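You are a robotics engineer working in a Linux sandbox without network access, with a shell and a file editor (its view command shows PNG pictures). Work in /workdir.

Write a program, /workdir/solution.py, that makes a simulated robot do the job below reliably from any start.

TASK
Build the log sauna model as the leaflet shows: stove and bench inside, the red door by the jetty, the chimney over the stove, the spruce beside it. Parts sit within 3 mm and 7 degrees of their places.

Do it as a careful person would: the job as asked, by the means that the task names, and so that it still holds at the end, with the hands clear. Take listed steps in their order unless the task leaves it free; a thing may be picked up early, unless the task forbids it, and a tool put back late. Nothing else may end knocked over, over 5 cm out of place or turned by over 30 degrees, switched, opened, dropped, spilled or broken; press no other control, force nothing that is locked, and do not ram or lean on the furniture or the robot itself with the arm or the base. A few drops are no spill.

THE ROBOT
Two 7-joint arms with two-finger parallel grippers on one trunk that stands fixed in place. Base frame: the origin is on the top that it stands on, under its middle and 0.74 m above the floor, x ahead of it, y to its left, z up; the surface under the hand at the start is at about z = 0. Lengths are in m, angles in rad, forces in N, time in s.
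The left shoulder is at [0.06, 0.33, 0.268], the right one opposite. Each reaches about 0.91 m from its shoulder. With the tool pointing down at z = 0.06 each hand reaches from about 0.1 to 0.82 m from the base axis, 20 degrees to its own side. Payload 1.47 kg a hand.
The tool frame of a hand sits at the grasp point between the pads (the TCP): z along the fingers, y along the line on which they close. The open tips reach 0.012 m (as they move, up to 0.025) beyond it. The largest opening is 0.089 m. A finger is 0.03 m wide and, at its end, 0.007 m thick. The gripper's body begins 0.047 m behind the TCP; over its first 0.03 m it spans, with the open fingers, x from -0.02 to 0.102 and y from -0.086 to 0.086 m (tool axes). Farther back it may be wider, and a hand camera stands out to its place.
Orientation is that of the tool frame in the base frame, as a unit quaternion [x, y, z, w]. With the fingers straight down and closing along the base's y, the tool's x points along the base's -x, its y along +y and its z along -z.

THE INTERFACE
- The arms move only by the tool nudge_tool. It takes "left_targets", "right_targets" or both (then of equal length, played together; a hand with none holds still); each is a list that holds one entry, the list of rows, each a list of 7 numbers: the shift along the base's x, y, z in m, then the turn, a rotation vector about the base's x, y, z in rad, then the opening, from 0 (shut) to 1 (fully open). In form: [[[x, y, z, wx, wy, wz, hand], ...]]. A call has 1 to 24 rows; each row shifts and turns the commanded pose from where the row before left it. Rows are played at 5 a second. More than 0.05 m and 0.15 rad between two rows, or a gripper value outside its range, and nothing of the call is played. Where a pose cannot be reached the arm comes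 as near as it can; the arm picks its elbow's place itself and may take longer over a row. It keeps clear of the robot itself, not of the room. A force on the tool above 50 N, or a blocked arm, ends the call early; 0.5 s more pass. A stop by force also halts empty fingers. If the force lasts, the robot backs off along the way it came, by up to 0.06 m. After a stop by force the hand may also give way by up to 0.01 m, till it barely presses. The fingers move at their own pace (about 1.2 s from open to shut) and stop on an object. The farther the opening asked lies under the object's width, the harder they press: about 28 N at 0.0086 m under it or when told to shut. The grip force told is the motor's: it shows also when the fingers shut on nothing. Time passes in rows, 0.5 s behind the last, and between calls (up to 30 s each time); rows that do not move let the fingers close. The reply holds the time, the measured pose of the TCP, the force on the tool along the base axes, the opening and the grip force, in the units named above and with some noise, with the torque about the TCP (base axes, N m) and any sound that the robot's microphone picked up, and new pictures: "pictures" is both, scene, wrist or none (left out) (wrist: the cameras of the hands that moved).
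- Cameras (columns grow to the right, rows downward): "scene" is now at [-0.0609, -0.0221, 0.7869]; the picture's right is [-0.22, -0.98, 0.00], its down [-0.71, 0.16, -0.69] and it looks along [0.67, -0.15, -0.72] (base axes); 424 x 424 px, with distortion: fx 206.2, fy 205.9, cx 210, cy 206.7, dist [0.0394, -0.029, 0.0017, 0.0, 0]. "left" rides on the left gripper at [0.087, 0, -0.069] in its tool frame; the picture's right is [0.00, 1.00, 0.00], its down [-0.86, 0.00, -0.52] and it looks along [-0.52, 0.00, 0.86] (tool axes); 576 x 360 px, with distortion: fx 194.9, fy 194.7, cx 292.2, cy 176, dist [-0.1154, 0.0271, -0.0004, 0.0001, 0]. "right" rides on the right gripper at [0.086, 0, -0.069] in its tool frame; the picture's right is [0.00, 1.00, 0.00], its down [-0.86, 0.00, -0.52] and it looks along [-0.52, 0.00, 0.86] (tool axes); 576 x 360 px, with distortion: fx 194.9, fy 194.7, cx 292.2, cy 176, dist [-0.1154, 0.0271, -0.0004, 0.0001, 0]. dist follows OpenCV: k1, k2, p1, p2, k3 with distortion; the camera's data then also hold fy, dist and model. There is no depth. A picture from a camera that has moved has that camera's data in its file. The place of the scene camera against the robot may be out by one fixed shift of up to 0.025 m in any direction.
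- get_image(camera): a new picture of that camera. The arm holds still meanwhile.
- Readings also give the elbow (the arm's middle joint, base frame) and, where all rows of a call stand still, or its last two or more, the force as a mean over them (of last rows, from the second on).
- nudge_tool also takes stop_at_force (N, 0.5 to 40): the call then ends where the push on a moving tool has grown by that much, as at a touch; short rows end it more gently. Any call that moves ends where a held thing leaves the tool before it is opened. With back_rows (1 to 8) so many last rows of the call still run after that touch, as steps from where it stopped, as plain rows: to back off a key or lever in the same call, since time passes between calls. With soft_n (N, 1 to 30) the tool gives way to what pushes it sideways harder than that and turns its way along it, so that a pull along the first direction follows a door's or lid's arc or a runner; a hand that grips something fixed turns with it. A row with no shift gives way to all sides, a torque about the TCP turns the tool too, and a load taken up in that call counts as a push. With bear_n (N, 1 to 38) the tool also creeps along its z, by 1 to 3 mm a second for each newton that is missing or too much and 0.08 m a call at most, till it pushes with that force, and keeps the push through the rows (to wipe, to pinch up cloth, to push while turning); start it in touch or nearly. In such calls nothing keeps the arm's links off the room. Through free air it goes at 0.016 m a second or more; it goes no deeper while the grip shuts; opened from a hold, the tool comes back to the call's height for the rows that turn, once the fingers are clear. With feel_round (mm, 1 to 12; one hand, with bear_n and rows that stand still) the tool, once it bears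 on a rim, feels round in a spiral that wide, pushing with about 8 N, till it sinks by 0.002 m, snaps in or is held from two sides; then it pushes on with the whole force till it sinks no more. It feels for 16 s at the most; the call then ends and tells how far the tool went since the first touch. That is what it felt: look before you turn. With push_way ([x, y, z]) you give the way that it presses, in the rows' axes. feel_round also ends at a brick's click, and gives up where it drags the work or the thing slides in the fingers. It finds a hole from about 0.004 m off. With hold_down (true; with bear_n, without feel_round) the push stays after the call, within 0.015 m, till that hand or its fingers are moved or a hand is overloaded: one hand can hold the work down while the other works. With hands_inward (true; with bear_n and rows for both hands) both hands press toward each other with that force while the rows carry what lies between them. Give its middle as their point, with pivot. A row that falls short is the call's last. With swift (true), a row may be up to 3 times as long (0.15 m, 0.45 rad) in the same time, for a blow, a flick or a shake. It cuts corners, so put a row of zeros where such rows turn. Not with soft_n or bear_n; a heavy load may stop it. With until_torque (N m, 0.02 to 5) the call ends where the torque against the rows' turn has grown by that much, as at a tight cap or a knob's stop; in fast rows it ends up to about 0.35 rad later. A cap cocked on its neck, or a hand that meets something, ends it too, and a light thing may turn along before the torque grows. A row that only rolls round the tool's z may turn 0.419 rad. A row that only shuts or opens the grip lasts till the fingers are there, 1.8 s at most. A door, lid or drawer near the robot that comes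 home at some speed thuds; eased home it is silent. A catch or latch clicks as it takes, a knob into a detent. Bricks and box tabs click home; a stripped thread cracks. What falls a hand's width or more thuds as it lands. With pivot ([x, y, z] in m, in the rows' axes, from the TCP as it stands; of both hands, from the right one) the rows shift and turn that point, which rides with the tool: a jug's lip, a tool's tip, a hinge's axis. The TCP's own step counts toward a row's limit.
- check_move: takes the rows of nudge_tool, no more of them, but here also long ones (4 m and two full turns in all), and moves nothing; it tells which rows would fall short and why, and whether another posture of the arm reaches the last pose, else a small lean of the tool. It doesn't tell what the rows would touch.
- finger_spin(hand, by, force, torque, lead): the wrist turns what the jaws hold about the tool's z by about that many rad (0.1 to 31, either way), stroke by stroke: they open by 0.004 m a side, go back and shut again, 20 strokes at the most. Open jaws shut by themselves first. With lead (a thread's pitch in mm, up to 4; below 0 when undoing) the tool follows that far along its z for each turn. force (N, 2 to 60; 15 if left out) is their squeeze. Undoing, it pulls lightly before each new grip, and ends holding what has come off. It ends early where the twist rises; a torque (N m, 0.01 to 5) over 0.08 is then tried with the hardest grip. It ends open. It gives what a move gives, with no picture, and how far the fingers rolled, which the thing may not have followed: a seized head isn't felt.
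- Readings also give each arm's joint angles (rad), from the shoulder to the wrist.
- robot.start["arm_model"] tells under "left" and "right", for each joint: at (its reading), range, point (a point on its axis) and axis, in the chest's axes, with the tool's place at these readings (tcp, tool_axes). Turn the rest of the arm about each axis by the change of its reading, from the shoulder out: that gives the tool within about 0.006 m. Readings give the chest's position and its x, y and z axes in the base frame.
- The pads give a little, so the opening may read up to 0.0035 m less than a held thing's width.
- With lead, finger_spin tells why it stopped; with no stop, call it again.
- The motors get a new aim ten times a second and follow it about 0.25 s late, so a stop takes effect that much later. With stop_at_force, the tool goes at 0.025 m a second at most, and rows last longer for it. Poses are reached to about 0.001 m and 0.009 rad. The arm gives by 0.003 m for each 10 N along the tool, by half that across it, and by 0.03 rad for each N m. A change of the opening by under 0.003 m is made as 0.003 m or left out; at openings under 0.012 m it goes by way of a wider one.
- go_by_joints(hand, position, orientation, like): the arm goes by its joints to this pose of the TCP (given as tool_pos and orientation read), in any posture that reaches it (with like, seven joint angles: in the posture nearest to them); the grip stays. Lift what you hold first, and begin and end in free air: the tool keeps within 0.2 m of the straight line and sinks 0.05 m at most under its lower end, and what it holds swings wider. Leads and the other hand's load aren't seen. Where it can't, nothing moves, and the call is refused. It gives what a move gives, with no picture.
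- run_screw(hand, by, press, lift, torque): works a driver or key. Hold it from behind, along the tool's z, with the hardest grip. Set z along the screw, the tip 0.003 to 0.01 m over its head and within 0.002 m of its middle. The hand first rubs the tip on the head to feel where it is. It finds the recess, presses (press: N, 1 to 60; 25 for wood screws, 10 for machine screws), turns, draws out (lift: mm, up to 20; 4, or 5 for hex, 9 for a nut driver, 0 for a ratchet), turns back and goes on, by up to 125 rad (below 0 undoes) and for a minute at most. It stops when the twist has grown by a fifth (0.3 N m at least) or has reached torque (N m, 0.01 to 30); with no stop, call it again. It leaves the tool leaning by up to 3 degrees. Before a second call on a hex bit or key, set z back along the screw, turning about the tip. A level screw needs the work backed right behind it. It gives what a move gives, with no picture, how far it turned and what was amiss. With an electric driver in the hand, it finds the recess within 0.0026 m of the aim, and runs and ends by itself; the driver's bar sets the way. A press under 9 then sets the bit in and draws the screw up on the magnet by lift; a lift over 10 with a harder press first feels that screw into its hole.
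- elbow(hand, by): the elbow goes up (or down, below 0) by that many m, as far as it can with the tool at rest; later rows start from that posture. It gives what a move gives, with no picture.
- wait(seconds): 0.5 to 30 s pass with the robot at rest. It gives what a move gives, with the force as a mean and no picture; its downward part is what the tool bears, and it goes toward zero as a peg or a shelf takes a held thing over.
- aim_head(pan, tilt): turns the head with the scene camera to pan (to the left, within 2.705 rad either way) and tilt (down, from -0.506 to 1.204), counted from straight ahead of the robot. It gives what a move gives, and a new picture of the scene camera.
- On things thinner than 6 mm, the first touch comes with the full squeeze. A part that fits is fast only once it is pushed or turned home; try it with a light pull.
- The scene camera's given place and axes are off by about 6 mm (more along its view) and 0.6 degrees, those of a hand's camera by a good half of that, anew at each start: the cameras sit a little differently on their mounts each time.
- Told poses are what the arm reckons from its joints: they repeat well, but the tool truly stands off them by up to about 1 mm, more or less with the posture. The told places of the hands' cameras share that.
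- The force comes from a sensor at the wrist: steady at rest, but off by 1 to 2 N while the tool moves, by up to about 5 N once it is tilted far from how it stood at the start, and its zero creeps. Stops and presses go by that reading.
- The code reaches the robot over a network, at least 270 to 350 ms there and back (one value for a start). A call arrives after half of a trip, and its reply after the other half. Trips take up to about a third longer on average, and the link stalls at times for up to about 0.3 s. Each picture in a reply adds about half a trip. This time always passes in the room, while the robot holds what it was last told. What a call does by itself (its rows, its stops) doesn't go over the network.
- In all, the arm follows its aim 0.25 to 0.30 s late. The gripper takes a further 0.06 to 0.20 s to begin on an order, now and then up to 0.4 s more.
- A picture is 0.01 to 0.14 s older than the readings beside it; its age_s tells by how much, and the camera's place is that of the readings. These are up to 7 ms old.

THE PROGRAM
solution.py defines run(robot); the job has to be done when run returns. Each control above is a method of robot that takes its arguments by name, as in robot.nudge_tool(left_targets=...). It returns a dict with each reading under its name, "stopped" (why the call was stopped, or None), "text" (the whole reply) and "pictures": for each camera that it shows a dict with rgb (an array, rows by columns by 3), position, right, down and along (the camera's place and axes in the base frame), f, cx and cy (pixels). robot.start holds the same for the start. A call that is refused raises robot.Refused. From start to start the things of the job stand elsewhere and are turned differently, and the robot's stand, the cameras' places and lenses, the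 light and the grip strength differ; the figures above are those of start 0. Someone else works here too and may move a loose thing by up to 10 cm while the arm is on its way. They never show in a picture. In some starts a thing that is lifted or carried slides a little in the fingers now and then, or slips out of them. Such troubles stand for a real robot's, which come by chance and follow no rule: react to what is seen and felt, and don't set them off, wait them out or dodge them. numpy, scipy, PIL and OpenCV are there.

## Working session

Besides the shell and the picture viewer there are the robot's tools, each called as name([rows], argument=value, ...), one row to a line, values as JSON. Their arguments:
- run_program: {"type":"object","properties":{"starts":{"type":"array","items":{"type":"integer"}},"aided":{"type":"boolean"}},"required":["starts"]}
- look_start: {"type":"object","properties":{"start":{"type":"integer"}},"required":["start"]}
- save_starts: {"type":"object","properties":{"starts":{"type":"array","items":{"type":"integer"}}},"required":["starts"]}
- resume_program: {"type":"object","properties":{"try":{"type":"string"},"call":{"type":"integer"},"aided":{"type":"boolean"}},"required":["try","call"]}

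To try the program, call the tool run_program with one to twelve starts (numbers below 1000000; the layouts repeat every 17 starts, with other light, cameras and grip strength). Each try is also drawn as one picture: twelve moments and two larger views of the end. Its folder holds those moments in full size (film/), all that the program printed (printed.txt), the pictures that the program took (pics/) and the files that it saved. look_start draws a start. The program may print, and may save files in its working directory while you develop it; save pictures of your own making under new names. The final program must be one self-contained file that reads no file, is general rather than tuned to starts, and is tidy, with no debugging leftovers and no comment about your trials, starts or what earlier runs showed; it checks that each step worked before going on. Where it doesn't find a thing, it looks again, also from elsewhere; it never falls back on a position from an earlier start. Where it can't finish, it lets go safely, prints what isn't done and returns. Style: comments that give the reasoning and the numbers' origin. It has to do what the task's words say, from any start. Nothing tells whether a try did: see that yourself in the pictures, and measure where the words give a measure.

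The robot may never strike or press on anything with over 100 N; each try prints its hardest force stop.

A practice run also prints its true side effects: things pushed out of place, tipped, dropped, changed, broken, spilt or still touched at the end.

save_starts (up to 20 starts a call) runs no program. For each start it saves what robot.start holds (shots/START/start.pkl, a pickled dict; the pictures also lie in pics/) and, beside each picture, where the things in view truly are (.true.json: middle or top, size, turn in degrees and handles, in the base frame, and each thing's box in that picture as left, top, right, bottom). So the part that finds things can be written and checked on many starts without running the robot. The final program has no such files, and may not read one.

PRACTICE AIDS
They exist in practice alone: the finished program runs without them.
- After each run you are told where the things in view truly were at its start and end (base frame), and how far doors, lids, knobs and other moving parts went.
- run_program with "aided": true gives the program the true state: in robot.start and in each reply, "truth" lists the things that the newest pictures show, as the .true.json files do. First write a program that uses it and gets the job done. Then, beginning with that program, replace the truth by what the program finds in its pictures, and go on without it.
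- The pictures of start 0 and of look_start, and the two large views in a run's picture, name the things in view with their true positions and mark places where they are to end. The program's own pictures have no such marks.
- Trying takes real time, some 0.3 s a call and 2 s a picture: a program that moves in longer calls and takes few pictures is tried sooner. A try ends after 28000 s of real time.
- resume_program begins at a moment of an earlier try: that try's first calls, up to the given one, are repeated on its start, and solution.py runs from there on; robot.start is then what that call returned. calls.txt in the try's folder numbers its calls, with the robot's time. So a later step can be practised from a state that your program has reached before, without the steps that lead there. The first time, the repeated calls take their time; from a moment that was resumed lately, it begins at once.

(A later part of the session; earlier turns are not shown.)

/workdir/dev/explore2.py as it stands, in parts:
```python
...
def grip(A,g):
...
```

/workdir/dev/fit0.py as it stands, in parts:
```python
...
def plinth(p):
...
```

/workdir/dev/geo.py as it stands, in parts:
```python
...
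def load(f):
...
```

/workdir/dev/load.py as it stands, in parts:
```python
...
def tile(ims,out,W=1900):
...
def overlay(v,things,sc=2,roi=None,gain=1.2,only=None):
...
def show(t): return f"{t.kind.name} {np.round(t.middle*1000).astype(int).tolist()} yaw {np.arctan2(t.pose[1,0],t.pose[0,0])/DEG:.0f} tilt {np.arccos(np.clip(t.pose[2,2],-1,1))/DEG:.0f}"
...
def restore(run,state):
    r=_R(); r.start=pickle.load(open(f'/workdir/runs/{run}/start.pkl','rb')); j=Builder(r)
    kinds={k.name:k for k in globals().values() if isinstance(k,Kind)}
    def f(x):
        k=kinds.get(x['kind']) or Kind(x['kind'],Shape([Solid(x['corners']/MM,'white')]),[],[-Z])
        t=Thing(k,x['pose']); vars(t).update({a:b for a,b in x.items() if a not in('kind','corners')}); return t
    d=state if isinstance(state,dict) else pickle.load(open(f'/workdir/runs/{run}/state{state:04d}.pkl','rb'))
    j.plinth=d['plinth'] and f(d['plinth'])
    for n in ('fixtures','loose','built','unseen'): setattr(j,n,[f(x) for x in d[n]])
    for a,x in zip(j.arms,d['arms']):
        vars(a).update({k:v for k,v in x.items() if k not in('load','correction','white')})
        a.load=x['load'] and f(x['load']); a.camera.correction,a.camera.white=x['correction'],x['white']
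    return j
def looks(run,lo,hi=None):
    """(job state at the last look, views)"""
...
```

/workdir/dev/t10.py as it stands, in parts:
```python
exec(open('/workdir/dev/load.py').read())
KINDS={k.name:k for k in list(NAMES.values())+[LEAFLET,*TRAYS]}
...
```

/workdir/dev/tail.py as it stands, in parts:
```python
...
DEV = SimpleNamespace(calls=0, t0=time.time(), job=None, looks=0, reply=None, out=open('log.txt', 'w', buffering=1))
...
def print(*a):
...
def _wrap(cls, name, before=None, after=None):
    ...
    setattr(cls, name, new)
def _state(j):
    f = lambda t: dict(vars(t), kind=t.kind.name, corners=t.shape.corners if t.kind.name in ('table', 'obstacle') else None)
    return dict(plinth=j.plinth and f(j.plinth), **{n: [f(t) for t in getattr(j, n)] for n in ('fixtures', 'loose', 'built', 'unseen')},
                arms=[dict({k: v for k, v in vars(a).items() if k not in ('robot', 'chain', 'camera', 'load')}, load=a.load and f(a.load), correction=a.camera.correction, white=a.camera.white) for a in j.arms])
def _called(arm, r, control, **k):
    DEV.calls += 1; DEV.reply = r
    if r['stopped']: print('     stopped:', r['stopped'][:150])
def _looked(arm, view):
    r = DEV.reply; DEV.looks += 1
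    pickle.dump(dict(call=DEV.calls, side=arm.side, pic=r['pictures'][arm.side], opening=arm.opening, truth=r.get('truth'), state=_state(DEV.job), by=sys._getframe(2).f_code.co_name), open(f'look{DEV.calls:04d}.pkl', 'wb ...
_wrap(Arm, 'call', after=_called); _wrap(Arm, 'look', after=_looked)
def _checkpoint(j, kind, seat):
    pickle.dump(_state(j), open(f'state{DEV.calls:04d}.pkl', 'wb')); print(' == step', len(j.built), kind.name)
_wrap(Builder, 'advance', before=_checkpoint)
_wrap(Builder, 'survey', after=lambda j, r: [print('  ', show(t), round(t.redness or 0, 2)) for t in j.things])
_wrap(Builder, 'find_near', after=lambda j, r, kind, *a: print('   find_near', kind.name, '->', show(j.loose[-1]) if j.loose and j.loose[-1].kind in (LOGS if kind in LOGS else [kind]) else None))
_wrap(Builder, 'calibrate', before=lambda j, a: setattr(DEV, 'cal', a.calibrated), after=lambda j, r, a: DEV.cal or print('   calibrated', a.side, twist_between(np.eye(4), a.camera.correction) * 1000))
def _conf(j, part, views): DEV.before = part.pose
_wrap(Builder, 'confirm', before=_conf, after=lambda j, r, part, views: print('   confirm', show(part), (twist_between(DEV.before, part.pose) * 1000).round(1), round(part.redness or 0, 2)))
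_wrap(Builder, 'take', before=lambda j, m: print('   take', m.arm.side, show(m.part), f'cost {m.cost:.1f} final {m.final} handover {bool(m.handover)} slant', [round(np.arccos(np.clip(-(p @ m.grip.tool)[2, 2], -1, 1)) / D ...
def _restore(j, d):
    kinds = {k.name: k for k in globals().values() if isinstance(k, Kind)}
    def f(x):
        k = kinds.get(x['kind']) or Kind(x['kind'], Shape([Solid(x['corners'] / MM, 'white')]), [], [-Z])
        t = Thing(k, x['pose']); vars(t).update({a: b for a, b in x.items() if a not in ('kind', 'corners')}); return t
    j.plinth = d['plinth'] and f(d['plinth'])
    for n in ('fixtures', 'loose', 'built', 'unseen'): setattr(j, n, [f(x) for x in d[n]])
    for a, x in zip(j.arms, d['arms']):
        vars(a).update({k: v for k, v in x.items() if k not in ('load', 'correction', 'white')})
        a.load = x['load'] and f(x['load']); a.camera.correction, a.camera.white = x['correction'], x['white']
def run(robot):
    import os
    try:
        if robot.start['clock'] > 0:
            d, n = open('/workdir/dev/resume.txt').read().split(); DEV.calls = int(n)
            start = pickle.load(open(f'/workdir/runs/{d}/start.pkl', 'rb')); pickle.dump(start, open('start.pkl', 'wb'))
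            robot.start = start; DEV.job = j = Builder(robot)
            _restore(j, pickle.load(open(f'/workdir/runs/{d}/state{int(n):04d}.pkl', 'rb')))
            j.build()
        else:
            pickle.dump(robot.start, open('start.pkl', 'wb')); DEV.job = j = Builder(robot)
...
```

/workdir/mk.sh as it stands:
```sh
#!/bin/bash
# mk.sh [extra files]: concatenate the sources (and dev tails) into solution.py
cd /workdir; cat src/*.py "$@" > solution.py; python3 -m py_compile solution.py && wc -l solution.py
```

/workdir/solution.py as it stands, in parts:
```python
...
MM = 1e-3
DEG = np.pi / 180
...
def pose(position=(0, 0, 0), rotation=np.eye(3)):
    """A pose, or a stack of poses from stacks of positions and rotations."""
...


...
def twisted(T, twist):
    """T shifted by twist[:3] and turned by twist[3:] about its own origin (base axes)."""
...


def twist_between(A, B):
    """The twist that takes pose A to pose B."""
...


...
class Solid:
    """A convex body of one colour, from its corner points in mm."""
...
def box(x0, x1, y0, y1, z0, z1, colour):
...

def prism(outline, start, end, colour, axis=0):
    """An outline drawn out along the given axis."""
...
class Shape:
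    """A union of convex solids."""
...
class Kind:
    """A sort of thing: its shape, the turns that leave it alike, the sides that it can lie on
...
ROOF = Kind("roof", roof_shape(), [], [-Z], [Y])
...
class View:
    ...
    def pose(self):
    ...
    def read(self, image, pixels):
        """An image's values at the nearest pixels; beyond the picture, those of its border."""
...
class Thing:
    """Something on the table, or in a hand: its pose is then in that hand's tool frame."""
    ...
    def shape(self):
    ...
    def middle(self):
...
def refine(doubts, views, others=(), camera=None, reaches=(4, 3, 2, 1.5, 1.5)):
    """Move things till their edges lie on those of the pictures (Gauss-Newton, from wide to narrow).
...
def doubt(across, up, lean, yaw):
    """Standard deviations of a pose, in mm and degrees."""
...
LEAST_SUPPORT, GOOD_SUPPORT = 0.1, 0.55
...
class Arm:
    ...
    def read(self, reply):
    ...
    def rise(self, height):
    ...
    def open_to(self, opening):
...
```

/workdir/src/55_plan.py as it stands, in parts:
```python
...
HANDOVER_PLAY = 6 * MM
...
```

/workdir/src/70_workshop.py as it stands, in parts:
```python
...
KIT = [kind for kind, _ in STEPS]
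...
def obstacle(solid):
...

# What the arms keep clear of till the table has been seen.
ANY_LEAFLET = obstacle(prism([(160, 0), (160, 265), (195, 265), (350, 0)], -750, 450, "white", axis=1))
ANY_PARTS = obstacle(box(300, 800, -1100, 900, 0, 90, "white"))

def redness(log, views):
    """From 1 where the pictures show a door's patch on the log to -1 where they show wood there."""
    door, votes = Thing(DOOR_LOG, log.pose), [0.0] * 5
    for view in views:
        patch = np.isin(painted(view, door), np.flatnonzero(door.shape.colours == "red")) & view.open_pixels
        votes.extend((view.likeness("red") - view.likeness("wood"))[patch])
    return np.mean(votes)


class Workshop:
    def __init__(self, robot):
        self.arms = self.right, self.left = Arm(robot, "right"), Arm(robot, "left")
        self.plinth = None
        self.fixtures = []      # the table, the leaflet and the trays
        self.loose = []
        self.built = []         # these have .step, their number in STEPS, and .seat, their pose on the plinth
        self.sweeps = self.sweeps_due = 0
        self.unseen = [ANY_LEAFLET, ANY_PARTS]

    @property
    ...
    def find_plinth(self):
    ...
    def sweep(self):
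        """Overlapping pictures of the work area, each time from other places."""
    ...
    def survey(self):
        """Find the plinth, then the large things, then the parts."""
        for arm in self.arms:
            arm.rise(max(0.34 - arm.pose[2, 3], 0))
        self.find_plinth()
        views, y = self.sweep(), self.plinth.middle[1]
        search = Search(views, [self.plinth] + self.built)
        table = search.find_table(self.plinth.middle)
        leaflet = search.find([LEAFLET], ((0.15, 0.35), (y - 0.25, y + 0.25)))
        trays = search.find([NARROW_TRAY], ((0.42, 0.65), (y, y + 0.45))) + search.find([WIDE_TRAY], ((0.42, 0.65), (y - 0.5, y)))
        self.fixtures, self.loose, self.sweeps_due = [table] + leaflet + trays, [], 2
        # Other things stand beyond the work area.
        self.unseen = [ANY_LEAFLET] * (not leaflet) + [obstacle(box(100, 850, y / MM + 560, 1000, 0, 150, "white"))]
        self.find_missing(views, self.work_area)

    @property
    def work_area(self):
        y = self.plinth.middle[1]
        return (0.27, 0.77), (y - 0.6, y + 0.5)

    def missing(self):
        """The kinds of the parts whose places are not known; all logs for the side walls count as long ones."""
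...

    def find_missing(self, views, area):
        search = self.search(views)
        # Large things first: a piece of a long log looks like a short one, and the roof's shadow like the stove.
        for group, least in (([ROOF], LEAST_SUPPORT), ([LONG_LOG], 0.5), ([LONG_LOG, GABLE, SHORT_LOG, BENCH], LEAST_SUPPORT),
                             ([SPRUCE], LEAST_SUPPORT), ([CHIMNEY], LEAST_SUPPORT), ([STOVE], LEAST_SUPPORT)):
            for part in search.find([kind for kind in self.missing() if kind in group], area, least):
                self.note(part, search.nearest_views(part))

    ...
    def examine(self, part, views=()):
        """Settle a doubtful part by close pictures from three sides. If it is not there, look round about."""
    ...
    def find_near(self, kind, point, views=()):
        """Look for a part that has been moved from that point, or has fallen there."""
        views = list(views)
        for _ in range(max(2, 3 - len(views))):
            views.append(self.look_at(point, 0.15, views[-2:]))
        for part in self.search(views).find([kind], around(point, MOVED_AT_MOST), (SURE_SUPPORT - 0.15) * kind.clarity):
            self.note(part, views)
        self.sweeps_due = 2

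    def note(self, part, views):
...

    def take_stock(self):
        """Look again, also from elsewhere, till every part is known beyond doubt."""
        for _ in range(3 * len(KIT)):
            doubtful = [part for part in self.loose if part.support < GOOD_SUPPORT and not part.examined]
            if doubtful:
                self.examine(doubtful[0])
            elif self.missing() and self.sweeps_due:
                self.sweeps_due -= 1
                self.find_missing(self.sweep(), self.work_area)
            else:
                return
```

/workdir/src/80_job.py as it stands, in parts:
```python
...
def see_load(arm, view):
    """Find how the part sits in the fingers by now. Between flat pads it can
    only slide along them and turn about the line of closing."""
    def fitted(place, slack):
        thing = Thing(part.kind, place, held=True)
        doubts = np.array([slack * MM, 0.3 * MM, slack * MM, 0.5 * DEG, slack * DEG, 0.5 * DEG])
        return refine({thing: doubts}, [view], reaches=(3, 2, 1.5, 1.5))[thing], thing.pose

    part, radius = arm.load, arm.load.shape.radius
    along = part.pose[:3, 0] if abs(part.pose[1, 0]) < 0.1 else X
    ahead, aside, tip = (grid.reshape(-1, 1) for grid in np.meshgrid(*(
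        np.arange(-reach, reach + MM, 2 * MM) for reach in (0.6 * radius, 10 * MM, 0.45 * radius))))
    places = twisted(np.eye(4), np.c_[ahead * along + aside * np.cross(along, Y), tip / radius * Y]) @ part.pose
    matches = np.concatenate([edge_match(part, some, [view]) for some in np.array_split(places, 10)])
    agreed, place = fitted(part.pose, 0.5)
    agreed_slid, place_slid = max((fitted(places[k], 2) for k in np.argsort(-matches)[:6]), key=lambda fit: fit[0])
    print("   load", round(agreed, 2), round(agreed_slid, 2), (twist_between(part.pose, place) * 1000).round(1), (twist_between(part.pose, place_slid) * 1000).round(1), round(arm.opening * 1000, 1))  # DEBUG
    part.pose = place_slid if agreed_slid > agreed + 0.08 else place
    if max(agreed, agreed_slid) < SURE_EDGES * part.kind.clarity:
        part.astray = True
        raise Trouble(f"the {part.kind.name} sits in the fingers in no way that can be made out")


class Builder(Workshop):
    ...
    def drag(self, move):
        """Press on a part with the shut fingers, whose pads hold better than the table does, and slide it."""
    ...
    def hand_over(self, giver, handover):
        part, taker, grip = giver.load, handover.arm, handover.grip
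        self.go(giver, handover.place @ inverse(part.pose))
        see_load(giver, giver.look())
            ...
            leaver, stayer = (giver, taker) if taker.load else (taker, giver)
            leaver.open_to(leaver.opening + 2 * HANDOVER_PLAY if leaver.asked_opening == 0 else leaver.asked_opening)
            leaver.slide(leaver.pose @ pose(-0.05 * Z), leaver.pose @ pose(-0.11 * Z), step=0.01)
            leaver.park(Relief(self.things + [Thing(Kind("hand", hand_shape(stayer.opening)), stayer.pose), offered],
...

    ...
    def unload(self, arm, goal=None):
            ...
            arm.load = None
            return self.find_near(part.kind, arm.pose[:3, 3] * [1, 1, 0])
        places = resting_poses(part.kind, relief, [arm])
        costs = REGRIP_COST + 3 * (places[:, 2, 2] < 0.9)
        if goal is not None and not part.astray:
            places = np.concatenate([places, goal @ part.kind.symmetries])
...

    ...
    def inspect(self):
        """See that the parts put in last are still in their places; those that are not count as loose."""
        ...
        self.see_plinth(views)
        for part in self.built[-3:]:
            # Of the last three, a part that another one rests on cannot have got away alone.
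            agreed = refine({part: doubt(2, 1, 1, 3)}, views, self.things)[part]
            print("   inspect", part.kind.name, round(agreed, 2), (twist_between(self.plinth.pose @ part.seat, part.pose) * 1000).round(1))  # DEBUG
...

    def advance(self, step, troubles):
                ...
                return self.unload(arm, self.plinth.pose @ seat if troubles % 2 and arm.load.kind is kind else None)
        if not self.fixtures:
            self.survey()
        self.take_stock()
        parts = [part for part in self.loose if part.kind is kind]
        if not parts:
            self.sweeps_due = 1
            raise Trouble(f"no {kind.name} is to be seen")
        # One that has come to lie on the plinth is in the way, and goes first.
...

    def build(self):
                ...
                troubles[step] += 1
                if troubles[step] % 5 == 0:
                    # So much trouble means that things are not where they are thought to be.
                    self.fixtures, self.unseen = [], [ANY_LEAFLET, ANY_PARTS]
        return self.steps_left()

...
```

```bash
cd /workdir; python - <<'E'
p='src/70_workshop.py'; s=open(p).read()
s=s.replace("""        self.sweeps = self.sweeps_due = 0
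        self.unseen = [ANY_LEAFLET, ANY_PARTS]
""","""        self.unseen = []        # obstacles that stand for what has not been looked at
        self.sweeps = 0
        self.surveyed = self.stock_taken = False
""")
s=s.replace("""        for arm in self.arms:
            arm.rise(max(0.34 - arm.pose[2, 3], 0))
        self.find_plinth()
""","""        # Till they have been seen: a leaflet anywhere in front of the robot, and parts all over the table.
        any_leaflet = obstacle(prism([(160, 0), (160, 265), (195, 265), (350, 0)], -750, 450, "white", axis=1))
        self.unseen = [any_leaflet, obstacle(box(300, 800, -1100, 900, 0, 90, "white"))]
        for arm in self.arms:
            arm.rise(max(0.34 - arm.pose[2, 3], 0))
        self.find_plinth()
""")
a=s.index("# What the arms keep clear"); b=s.index("def redness")
s=s[:a]+s[b:]
s=s.replace("[ANY_LEAFLET] * (not leaflet)","[any_leaflet] * (not leaflet)")
s=s.replace("self.fixtures, self.loose, self.sweeps_due = [table] + leaflet + trays, [], 2","self.fixtures, self.loose = [table] + leaflet + trays, []")
s=s.replace("""        self.find_missing(views, self.work_area)

    @property
    def work_area(self):
        y = self.plinth.middle[1]
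        return (0.27, 0.77), (y - 0.6, y + 0.5)
""","""        self.find_missing(views)
        self.surveyed, self.stock_taken = True, False
""")
s=s.replace("""    def find_missing(self, views, area):
        search = self.search(views)
""","""    def find_missing(self, views):
        y = self.plinth.middle[1]
        search, area = self.search(views), ((0.27, 0.77), (y - 0.6, y + 0.5))
""")
s=s.replace("        self.sweeps_due = 2\n","        self.stock_taken = False\n")
a=s.index("    def take_stock")
s=s[:a]+'''    def take_stock(self):
        """Look again, also from elsewhere, till every part is known beyond doubt."""
        for sweeps_left in (2, 1, 0):
            for _ in range(2):
                for part in [part for part in self.loose if part.support < GOOD_SUPPORT and not part.examined]:
                    self.examine(part)
            if not (self.missing() and sweeps_left):
                break
            self.find_missing(self.sweep())
        self.stock_taken = True


'''
open(p,'w').write(s)
p='src/80_job.py'; s=open(p).read()
s=s.replace("""        if not self.fixtures:
            self.survey()
        self.take_stock()
""","""        if not self.surveyed:
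            self.survey()
        if not self.stock_taken:
            self.take_stock()
""")
s=s.replace("            self.sweeps_due = 1\n","            self.stock_taken = False\n")
s=s.replace("""                if troubles[step] % 5 == 0:
                    # So much trouble means that things are not where they are thought to be.
                    self.fixtures, self.unseen = [], [ANY_LEAFLET, ANY_PARTS]
""","""                # So much trouble means that things are not where they are thought to be.
                self.surveyed &= troubles[step] % 5 > 0
""")
s=s.replace("""        for part in self.built[-3:]:
            # Of the last three, a part that another one rests on cannot have got away alone.
""","""        # Parts further down are locked in by these, or hidden under the roof.
        under_roof = max((part.step for part in self.built if part.kind is ROOF), default=0)
        for part in [part for part in self.built[-3:] if part.step >= under_roof]:
""")
s=s.replace("""            return self.find_near(part.kind, arm.pose[:3, 3] * [1, 1, 0])
""","""            self.find_near(part.kind, arm.pose[:3, 3] * [1, 1, 0])
            self.take_stock()
            return self.inspect()
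""")
s=s.replace("""            leaver.open_to(leaver.opening + 2 * HANDOVER_PLAY if leaver.asked_opening == 0 else leaver.asked_opening)
""","""            if leaver.asked_opening == 0:
                leaver.open_to(leaver.opening + 2 * HANDOVER_PLAY)
""")
open(p,'w').write(s)
p='dev/tail.py'; s=open(p).read()
a=s.index("def _state"); 
s=s[:a]+'''def _state(j):
    f = lambda t: dict(vars(t), kind=t.kind.name, corners=t.shape.corners if t.kind.name in ('table', 'obstacle') else None)
    return dict(plinth=j.plinth and f(j.plinth), **{n: [f(t) for t in getattr(j, n)] for n in ('fixtures', 'loose', 'built', 'unseen')},
                flags={k: v for k, v in vars(j).items() if isinstance(v, (int, bool))},
                arms=[dict({k: v for k, v in vars(a).items() if k not in ('robot', 'chain', 'camera', 'load')}, load=a.load and f(a.load), correction=a.camera.correction, white=a.camera.white) for a in j.arms])
class _Over(BaseException): pass
_read = Arm.read
def _readw(arm, r):
    _read(arm, r)
    if DEV.job and r is not arm.robot.start:
        DEV.calls += 1; DEV.reply = r
        print(f"      . {arm.side[0]} {sys._getframe(2).f_code.co_name}/{sys._getframe(3).f_code.co_name} t{r['clock']:.0f}", (arm.told[:3, 3] * 1000).round(1), f"o{arm.opening*1000:.1f}", arm.force, (r['stopped'] or '')[:110].replace('the force on the tool changed by as much as was asked; the commanded pose now lies on the ', 'TOUCH'), [l for l in r['text'].splitlines() if 'sound' in l or 'heard' in l] or '')
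        if time.time() - DEV.t0 > LIMIT: raise _Over
Arm.read = _readw
def _looked(arm, view):
    r = DEV.reply; DEV.looks += 1
    pickle.dump(dict(call=DEV.calls, side=arm.side, pic=r['pictures'][arm.side], opening=arm.opening, truth=r.get('truth'), state=_state(DEV.job), by=sys._getframe(2).f_code.co_name), open(f'look{DEV.calls:04d}.pkl', 'wb'))
_wrap(Arm, 'look', after=_looked)
def _checkpoint(j, step, troubles):
    pickle.dump(_state(j), open(f'state{DEV.calls:04d}.pkl', 'wb')); print(' == step', step, KIT[step].name, troubles)
_wrap(Builder, 'advance', before=_checkpoint)
_wrap(Builder, 'survey', after=lambda j, r: [print('    ', show(t), round(t.redness or 0, 2)) for t in j.things])
_wrap(Builder, 'note', after=lambda j, r, part, views: j.surveyed and print('   note', sys._getframe(2).f_code.co_name, show(part)))
_wrap(Builder, 'examine', before=lambda j, part, *a: print('   examine', show(part)))
_wrap(Builder, 'find_near', before=lambda j, kind, point, *a: print('   find_near', kind.name, (point * 1000).round()))
_wrap(Builder, 'sweep', before=lambda j: print('   sweep; missing', len(j.missing()), [k.name for k in j.missing()][:3]))
_wrap(Builder, 'calibrate', before=lambda j, a: setattr(DEV, 'cal', a.calibrated), after=lambda j, r, a: DEV.cal or print('   calibrated', a.side, twist_between(np.eye(4), a.camera.correction) * 1000, show(j.plinth)))
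def _conf(j, part, views): DEV.before = part.pose
_wrap(Builder, 'confirm', before=_conf, after=lambda j, r, part, views: print('   confirm', r, show(part), (twist_between(DEV.before, part.pose) * 1000).round(1), round(part.redness or 0, 2)))
_sl = lambda T: round(np.arccos(np.clip(-T[2, 2], -1, 1)) / DEG)
_wrap(Builder, 'take', before=lambda j, m: print('   take', m.arm.side, show(m.part), f'cost {m.cost:.1f} final {m.final} handover {bool(m.handover)} slant', [_sl(m.part.pose @ m.frame @ m.grip.tool), _sl(m.place @ (m.handover or m).grip.tool)], 'grip', (m.grip.tool[:3, 3] * 1000).round(), 'w', round(m.grip.width * 1000)))
_wrap(Builder, 'drag', before=lambda j, m: print('   drag', m.arm.side, show(m.part), _sl(m.part.pose @ m.drag.tool), 'to', show(Thing(m.part.kind, m.drag.way[-1]))))
_wrap(Builder, 'unload', before=lambda j, a, *r: print('   unload', a.side, a.load.kind.name, a.empty, a.load.astray))
def _restore(j, d):
    kinds = {k.name: k for k in globals().values() if isinstance(k, Kind)}
    def f(x):
        k = kinds.get(x['kind']) or Kind(x['kind'], Shape([Solid(x['corners'] / MM, 'white')]), [], [-Z])
        t = Thing(k, x['pose']); vars(t).update({a: b for a, b in x.items() if a not in ('kind', 'corners')}); return t
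    j.plinth = d['plinth'] and f(d['plinth']); vars(j).update(d['flags'])
    for n in ('fixtures', 'loose', 'built', 'unseen'): setattr(j, n, [f(x) for x in d[n]])
    for a, x in zip(j.arms, d['arms']):
        vars(a).update({k: v for k, v in x.items() if k not in ('load', 'correction', 'white')})
        a.load = x['load'] and f(x['load']); a.camera.correction, a.camera.white = x['correction'], x['white']
LIMIT, _run, _Builder = 3000, run, Builder
def run(robot):
    import os, resource
    start = robot.start
    def made(robot):
        if start['clock'] > 0:
            d, n = open('/workdir/dev/resume.txt').read().split(); DEV.calls = int(n)
            robot.start = pickle.load(open(f'/workdir/runs/{d}/start.pkl', 'rb'))
        pickle.dump(robot.start, open('start.pkl', 'wb')); j = _Builder(robot)
        if start['clock'] > 0: _restore(j, pickle.load(open(f'/workdir/runs/{d}/state{int(n):04d}.pkl', 'rb')))
        DEV.job = j
        return j
    globals()['Builder'] = made
    try:
        if os.path.exists('/workdir/dev/hook.py'): exec(open('/workdir/dev/hook.py').read(), globals())
        _run(robot)
    except (Exception, _Over):
        print(traceback.format_exc()[-700:])
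    pickle.dump(_state(DEV.job), open('final.pkl', 'wb'))
    print('end: built', len(DEV.job.built), f'{time.time()-DEV.t0:.0f}s cpu {time.process_time():.0f}s rss {resource.getrusage(0).ru_maxrss // 1000}')
'''
open(p,'w').write(s)
p='dev/load.py'; s=open(p).read()
s=s.replace("    j.plinth=d['plinth'] and f(d['plinth'])\n","    j.plinth=d['plinth'] and f(d['plinth']); vars(j).update(d.get('flags',{}))\n")
open(p,'w').write(s)
E
./mk.sh dev/tail.py; python -c "import pyflakes" ; python -m py_compile solution.py
cat > dev/t9.py <<'E'
exec(open('/workdir/dev/load.py').read())
rng=np.random.default_rng(1)
for c in (125,148,171,217,393,441):
    j,V=looks('011_start0',c); a=j.right; p0=a.load.pose; a.opening=V[0].opening; print(a.load.kind.name)
    t0=time.time(); see_load(a,V[0]); p0=a.load.pose; print(round(time.time()-t0,1))
    for k in range(2):
        tw_=np.array([rng.normal()*0.2*a.load.shape.radius,0,rng.normal()*3e-3,0,rng.normal()*0.15,0]); a.load.pose=twisted(np.eye(4),tw_)@p0
        see_load(a,V[0]); print('      err',(twist_between(p0,a.load.pose)*1000).round(1))
E
python dev/t9.py
```

```text
2202 solution.py
bench
   load 0.87 0.93 [-0.1  0.   0.   1.5  0.  -1.2] [  3.2   0.1   2.    2.5 268.8   1.4] 14.0
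0.2
   load 0.51 0.9 [-0.2  0.  -0.2 -1.4  1.1  2.7] [ -4.9  -0.1  -1.9   0.2 -57.2  -1.8] 14.0
      err [-0.5 -0.1  0.5  0.3 -7.7 -1.8]
   load 0.5 0.89 [-0.1 -0.1 -0.4 -2.1 -1.4  0.3] [  9.1   0.1   1.8   1.9 339.5   0.2] 14.0
      err [  4.4   0.1   4.4   1.9 406.5   0.3]
stove
   load 0.69 0.74 [-0.3 -0.   0.1 -0.4 -3.  -0.4] [-2.5 -0.1  2.4 -1.5  5.3 -0.6] 22.0
0.1
   load 0.67 0.68 [-0.4 -0.1 -0.1 -1.8 -3.8  0. ] [ -2.1  -0.1   1.2  -1.7 -21.5  -0.3] 22.0
      err [-0.7 -0.1  1.9 -1.8 50.9 -0. ]
   load 0.42 0.74 [ 0.   0.1  0.1  3.  -0.9 -0.2] [ -6.1  -0.    1.1  -0.4 -86.6  -0.7] 22.0
      err [-1.6 -0.   1.4 -0.4 -4.6 -0.7]
door log
   load 0.93 0.76 [ 0.   0.  -0.1  1.3 -0.6 -0.4] [ 0.4  0.2  4.9  2.5 67.9 -4.7] 16.4
0.5
   load 0.59 0.76 [ 0.7  0.2  0.2  1.3  2.7 -1.7] [ 13.8   0.2   5.7   2.7 140.1  -4.2] 16.4
      err [ 0.2  0.2  5.1  2.6 67.8 -4.3]
   load 0.65 0.93 [  0.5   0.   -0.4   1.1 -12.   -0.8] [-8.6  0.  -0.2  1.  44.3 -0.2] 16.4
      err [ 0.   0.  -0.1  1.   0.5 -0.2]
short log
   load 0.92 0.91 [-0.1  0.   0.   0.6  0.  -1. ] [  8.6   0.1  -1.    1.8 431.8   2. ] 14.0
0.3
   load 0.37 0.92 [-0.2  0.  -0.2 -0.7  3.9 -0.7] [ 24.9  -0.   -9.8   0.1 429.5   0.5] 14.0
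      err [ 15.4  -0.  -10.5   0.1 430.8   0.5]
   load 0.51 1.0 [ 0.1 -0.   0.1 -0.4  5.4 -0.6] [-16.9   0.1   8.8  -0.  205.4   0. ] 14.0
      err [-13.6   0.1  13.8  -0.  356.4   0. ]
gable
   load 0.95 0.56 [-0.1  0.   0.  -0.  -2.7  0.7] [ 26.9  -0.2   4.   -2.  -17.4  -1.9] 14.0
0.2
   load 0.24 0.48 [ 0.1  0.1  0.2  0.9 -1.2  5.9] [-15.1   0.1  12.8   0.2 394.8   0.3] 14.0Traceback (most recent call last):
  File "<string>", line 1, in <module>
    import pyflakes
ModuleNotFoundError: No module named 'pyflakes'
Traceback (most recent call last):
  File "/workdir/dev/t9.py", line 8, in <module>
    see_load(a,V[0]); print('      err',(twist_between(p0,a.load.pose)*1000).round(1))
    ~~~~~~~~^^^^^^^^
  File "/workdir/src/80_job.py", line 41, in see_load
    raise Trouble(f"the {part.kind.name} sits in the fingers in no way that can be made out")
Trouble: the gable sits in the fingers in no way that can be made out
```

```bash
cd /workdir; cat > dev/t9.py <<'E'
exec(open('/workdir/dev/load.py').read())
ims=[]
for c in (125,148,171,217,393,441):
    j,V=looks('011_start0',c); a=j.right
    ims.append(overlay(V[0],[a.load],2,(135,60,450,360)))
tile(ims,'v/a.png')
E
python dev/t9.py
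```

```text
(no output)
```

View /workdir/v/a.png

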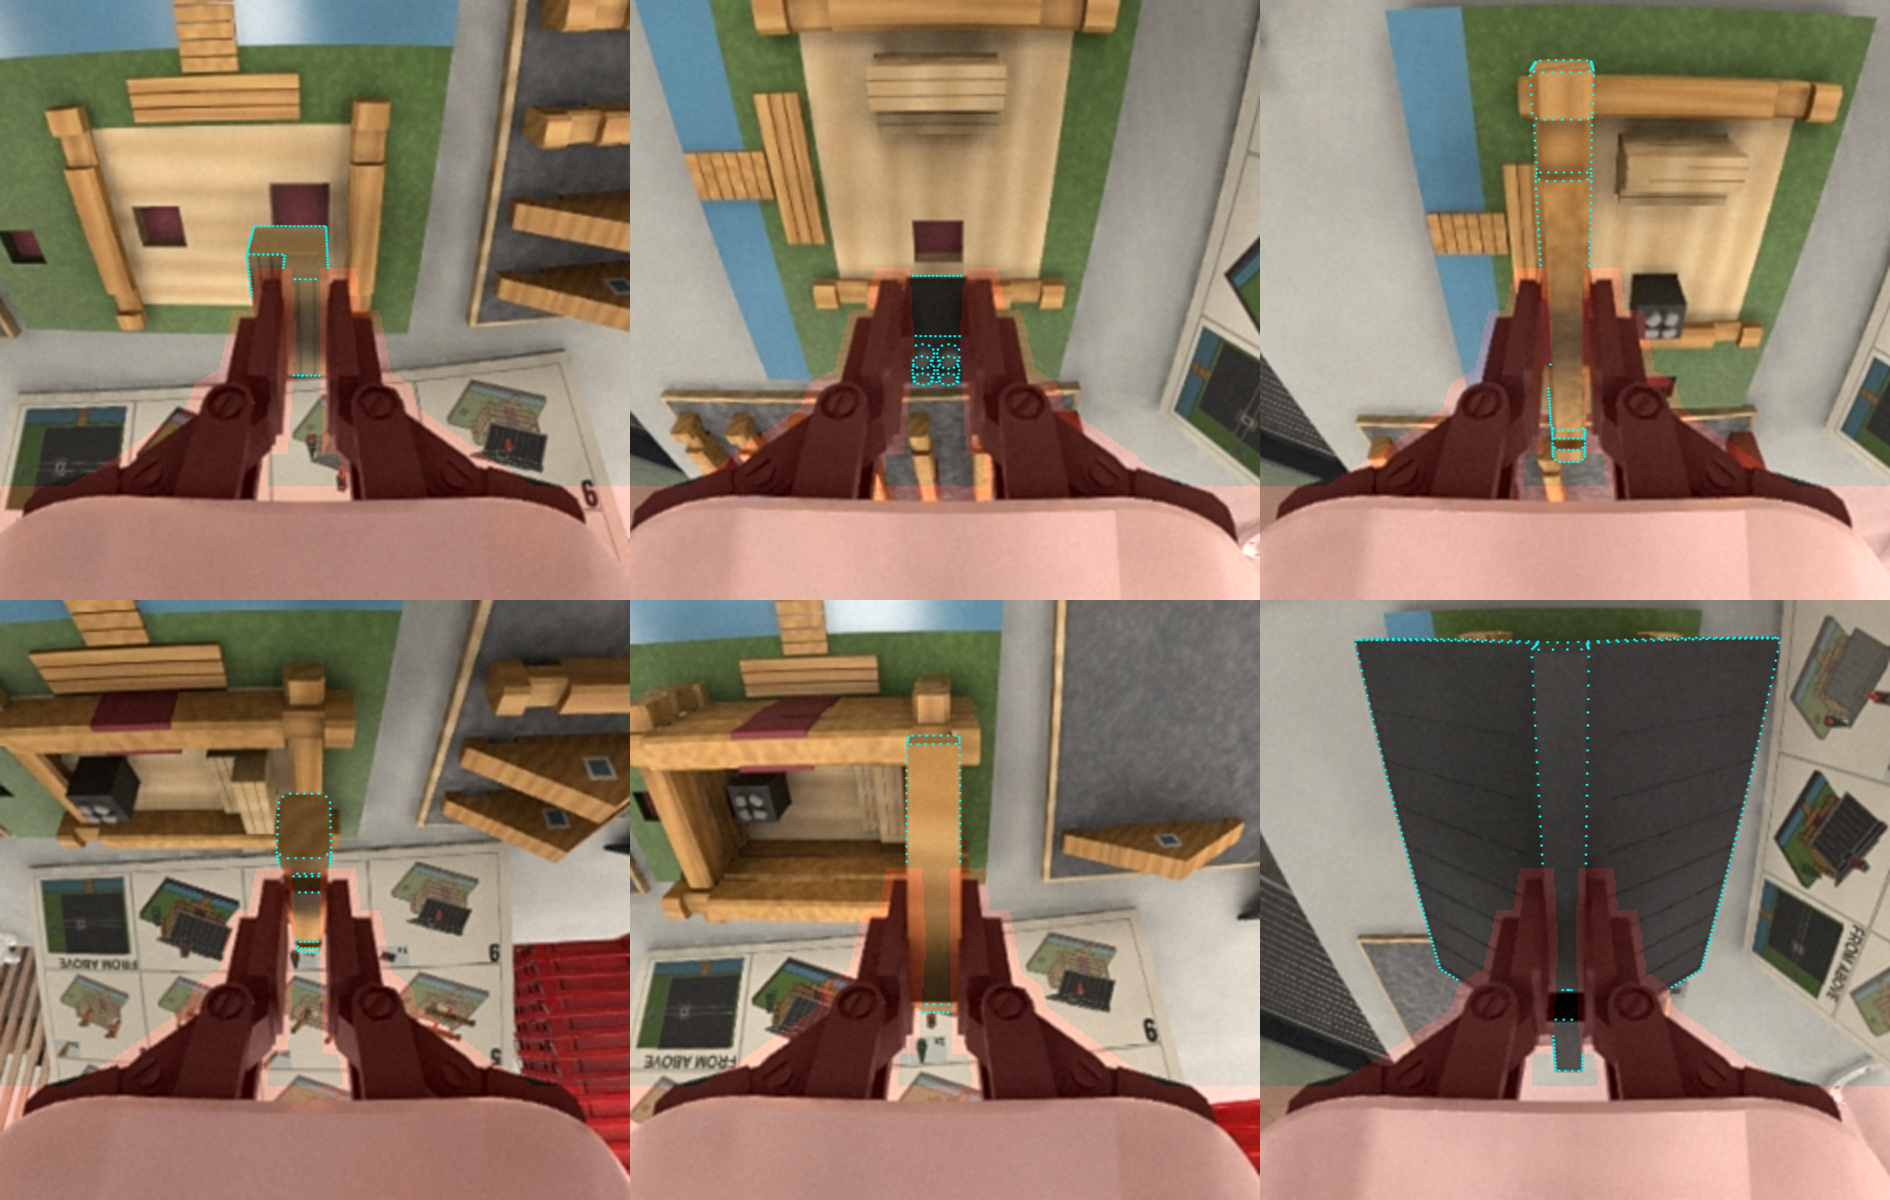

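```bash
cd /workdir; python - <<'E'
p='src/80_job.py'; s=open(p).read()
a=s.index("    def fitted(place, slack)"); b=s.index('    print("   load"')
s=s[:a]+'''    def fitted(slack, reaches):
        thing = Thing(part.kind, part.pose, held=True)
        doubts = np.array([slack * MM, 0.3 * MM, slack * MM, 0.5 * DEG, 1.5 * slack * DEG, 0.5 * DEG])
        return refine({thing: doubts}, [view], reaches=reaches)[thing], thing.pose

    part = arm.load
    agreed, place = fitted(0.3, (2, 2, 1.5, 1.5))
    agreed_slid, place_slid = fitted(3, (8, 6, 4, 3, 2, 1.5, 1.5))
'''+s[b:]
open(p,'w').write(s)
E
./mk.sh dev/tail.py; python -m py_compile solution.py
```

```text
2197 solution.py
```

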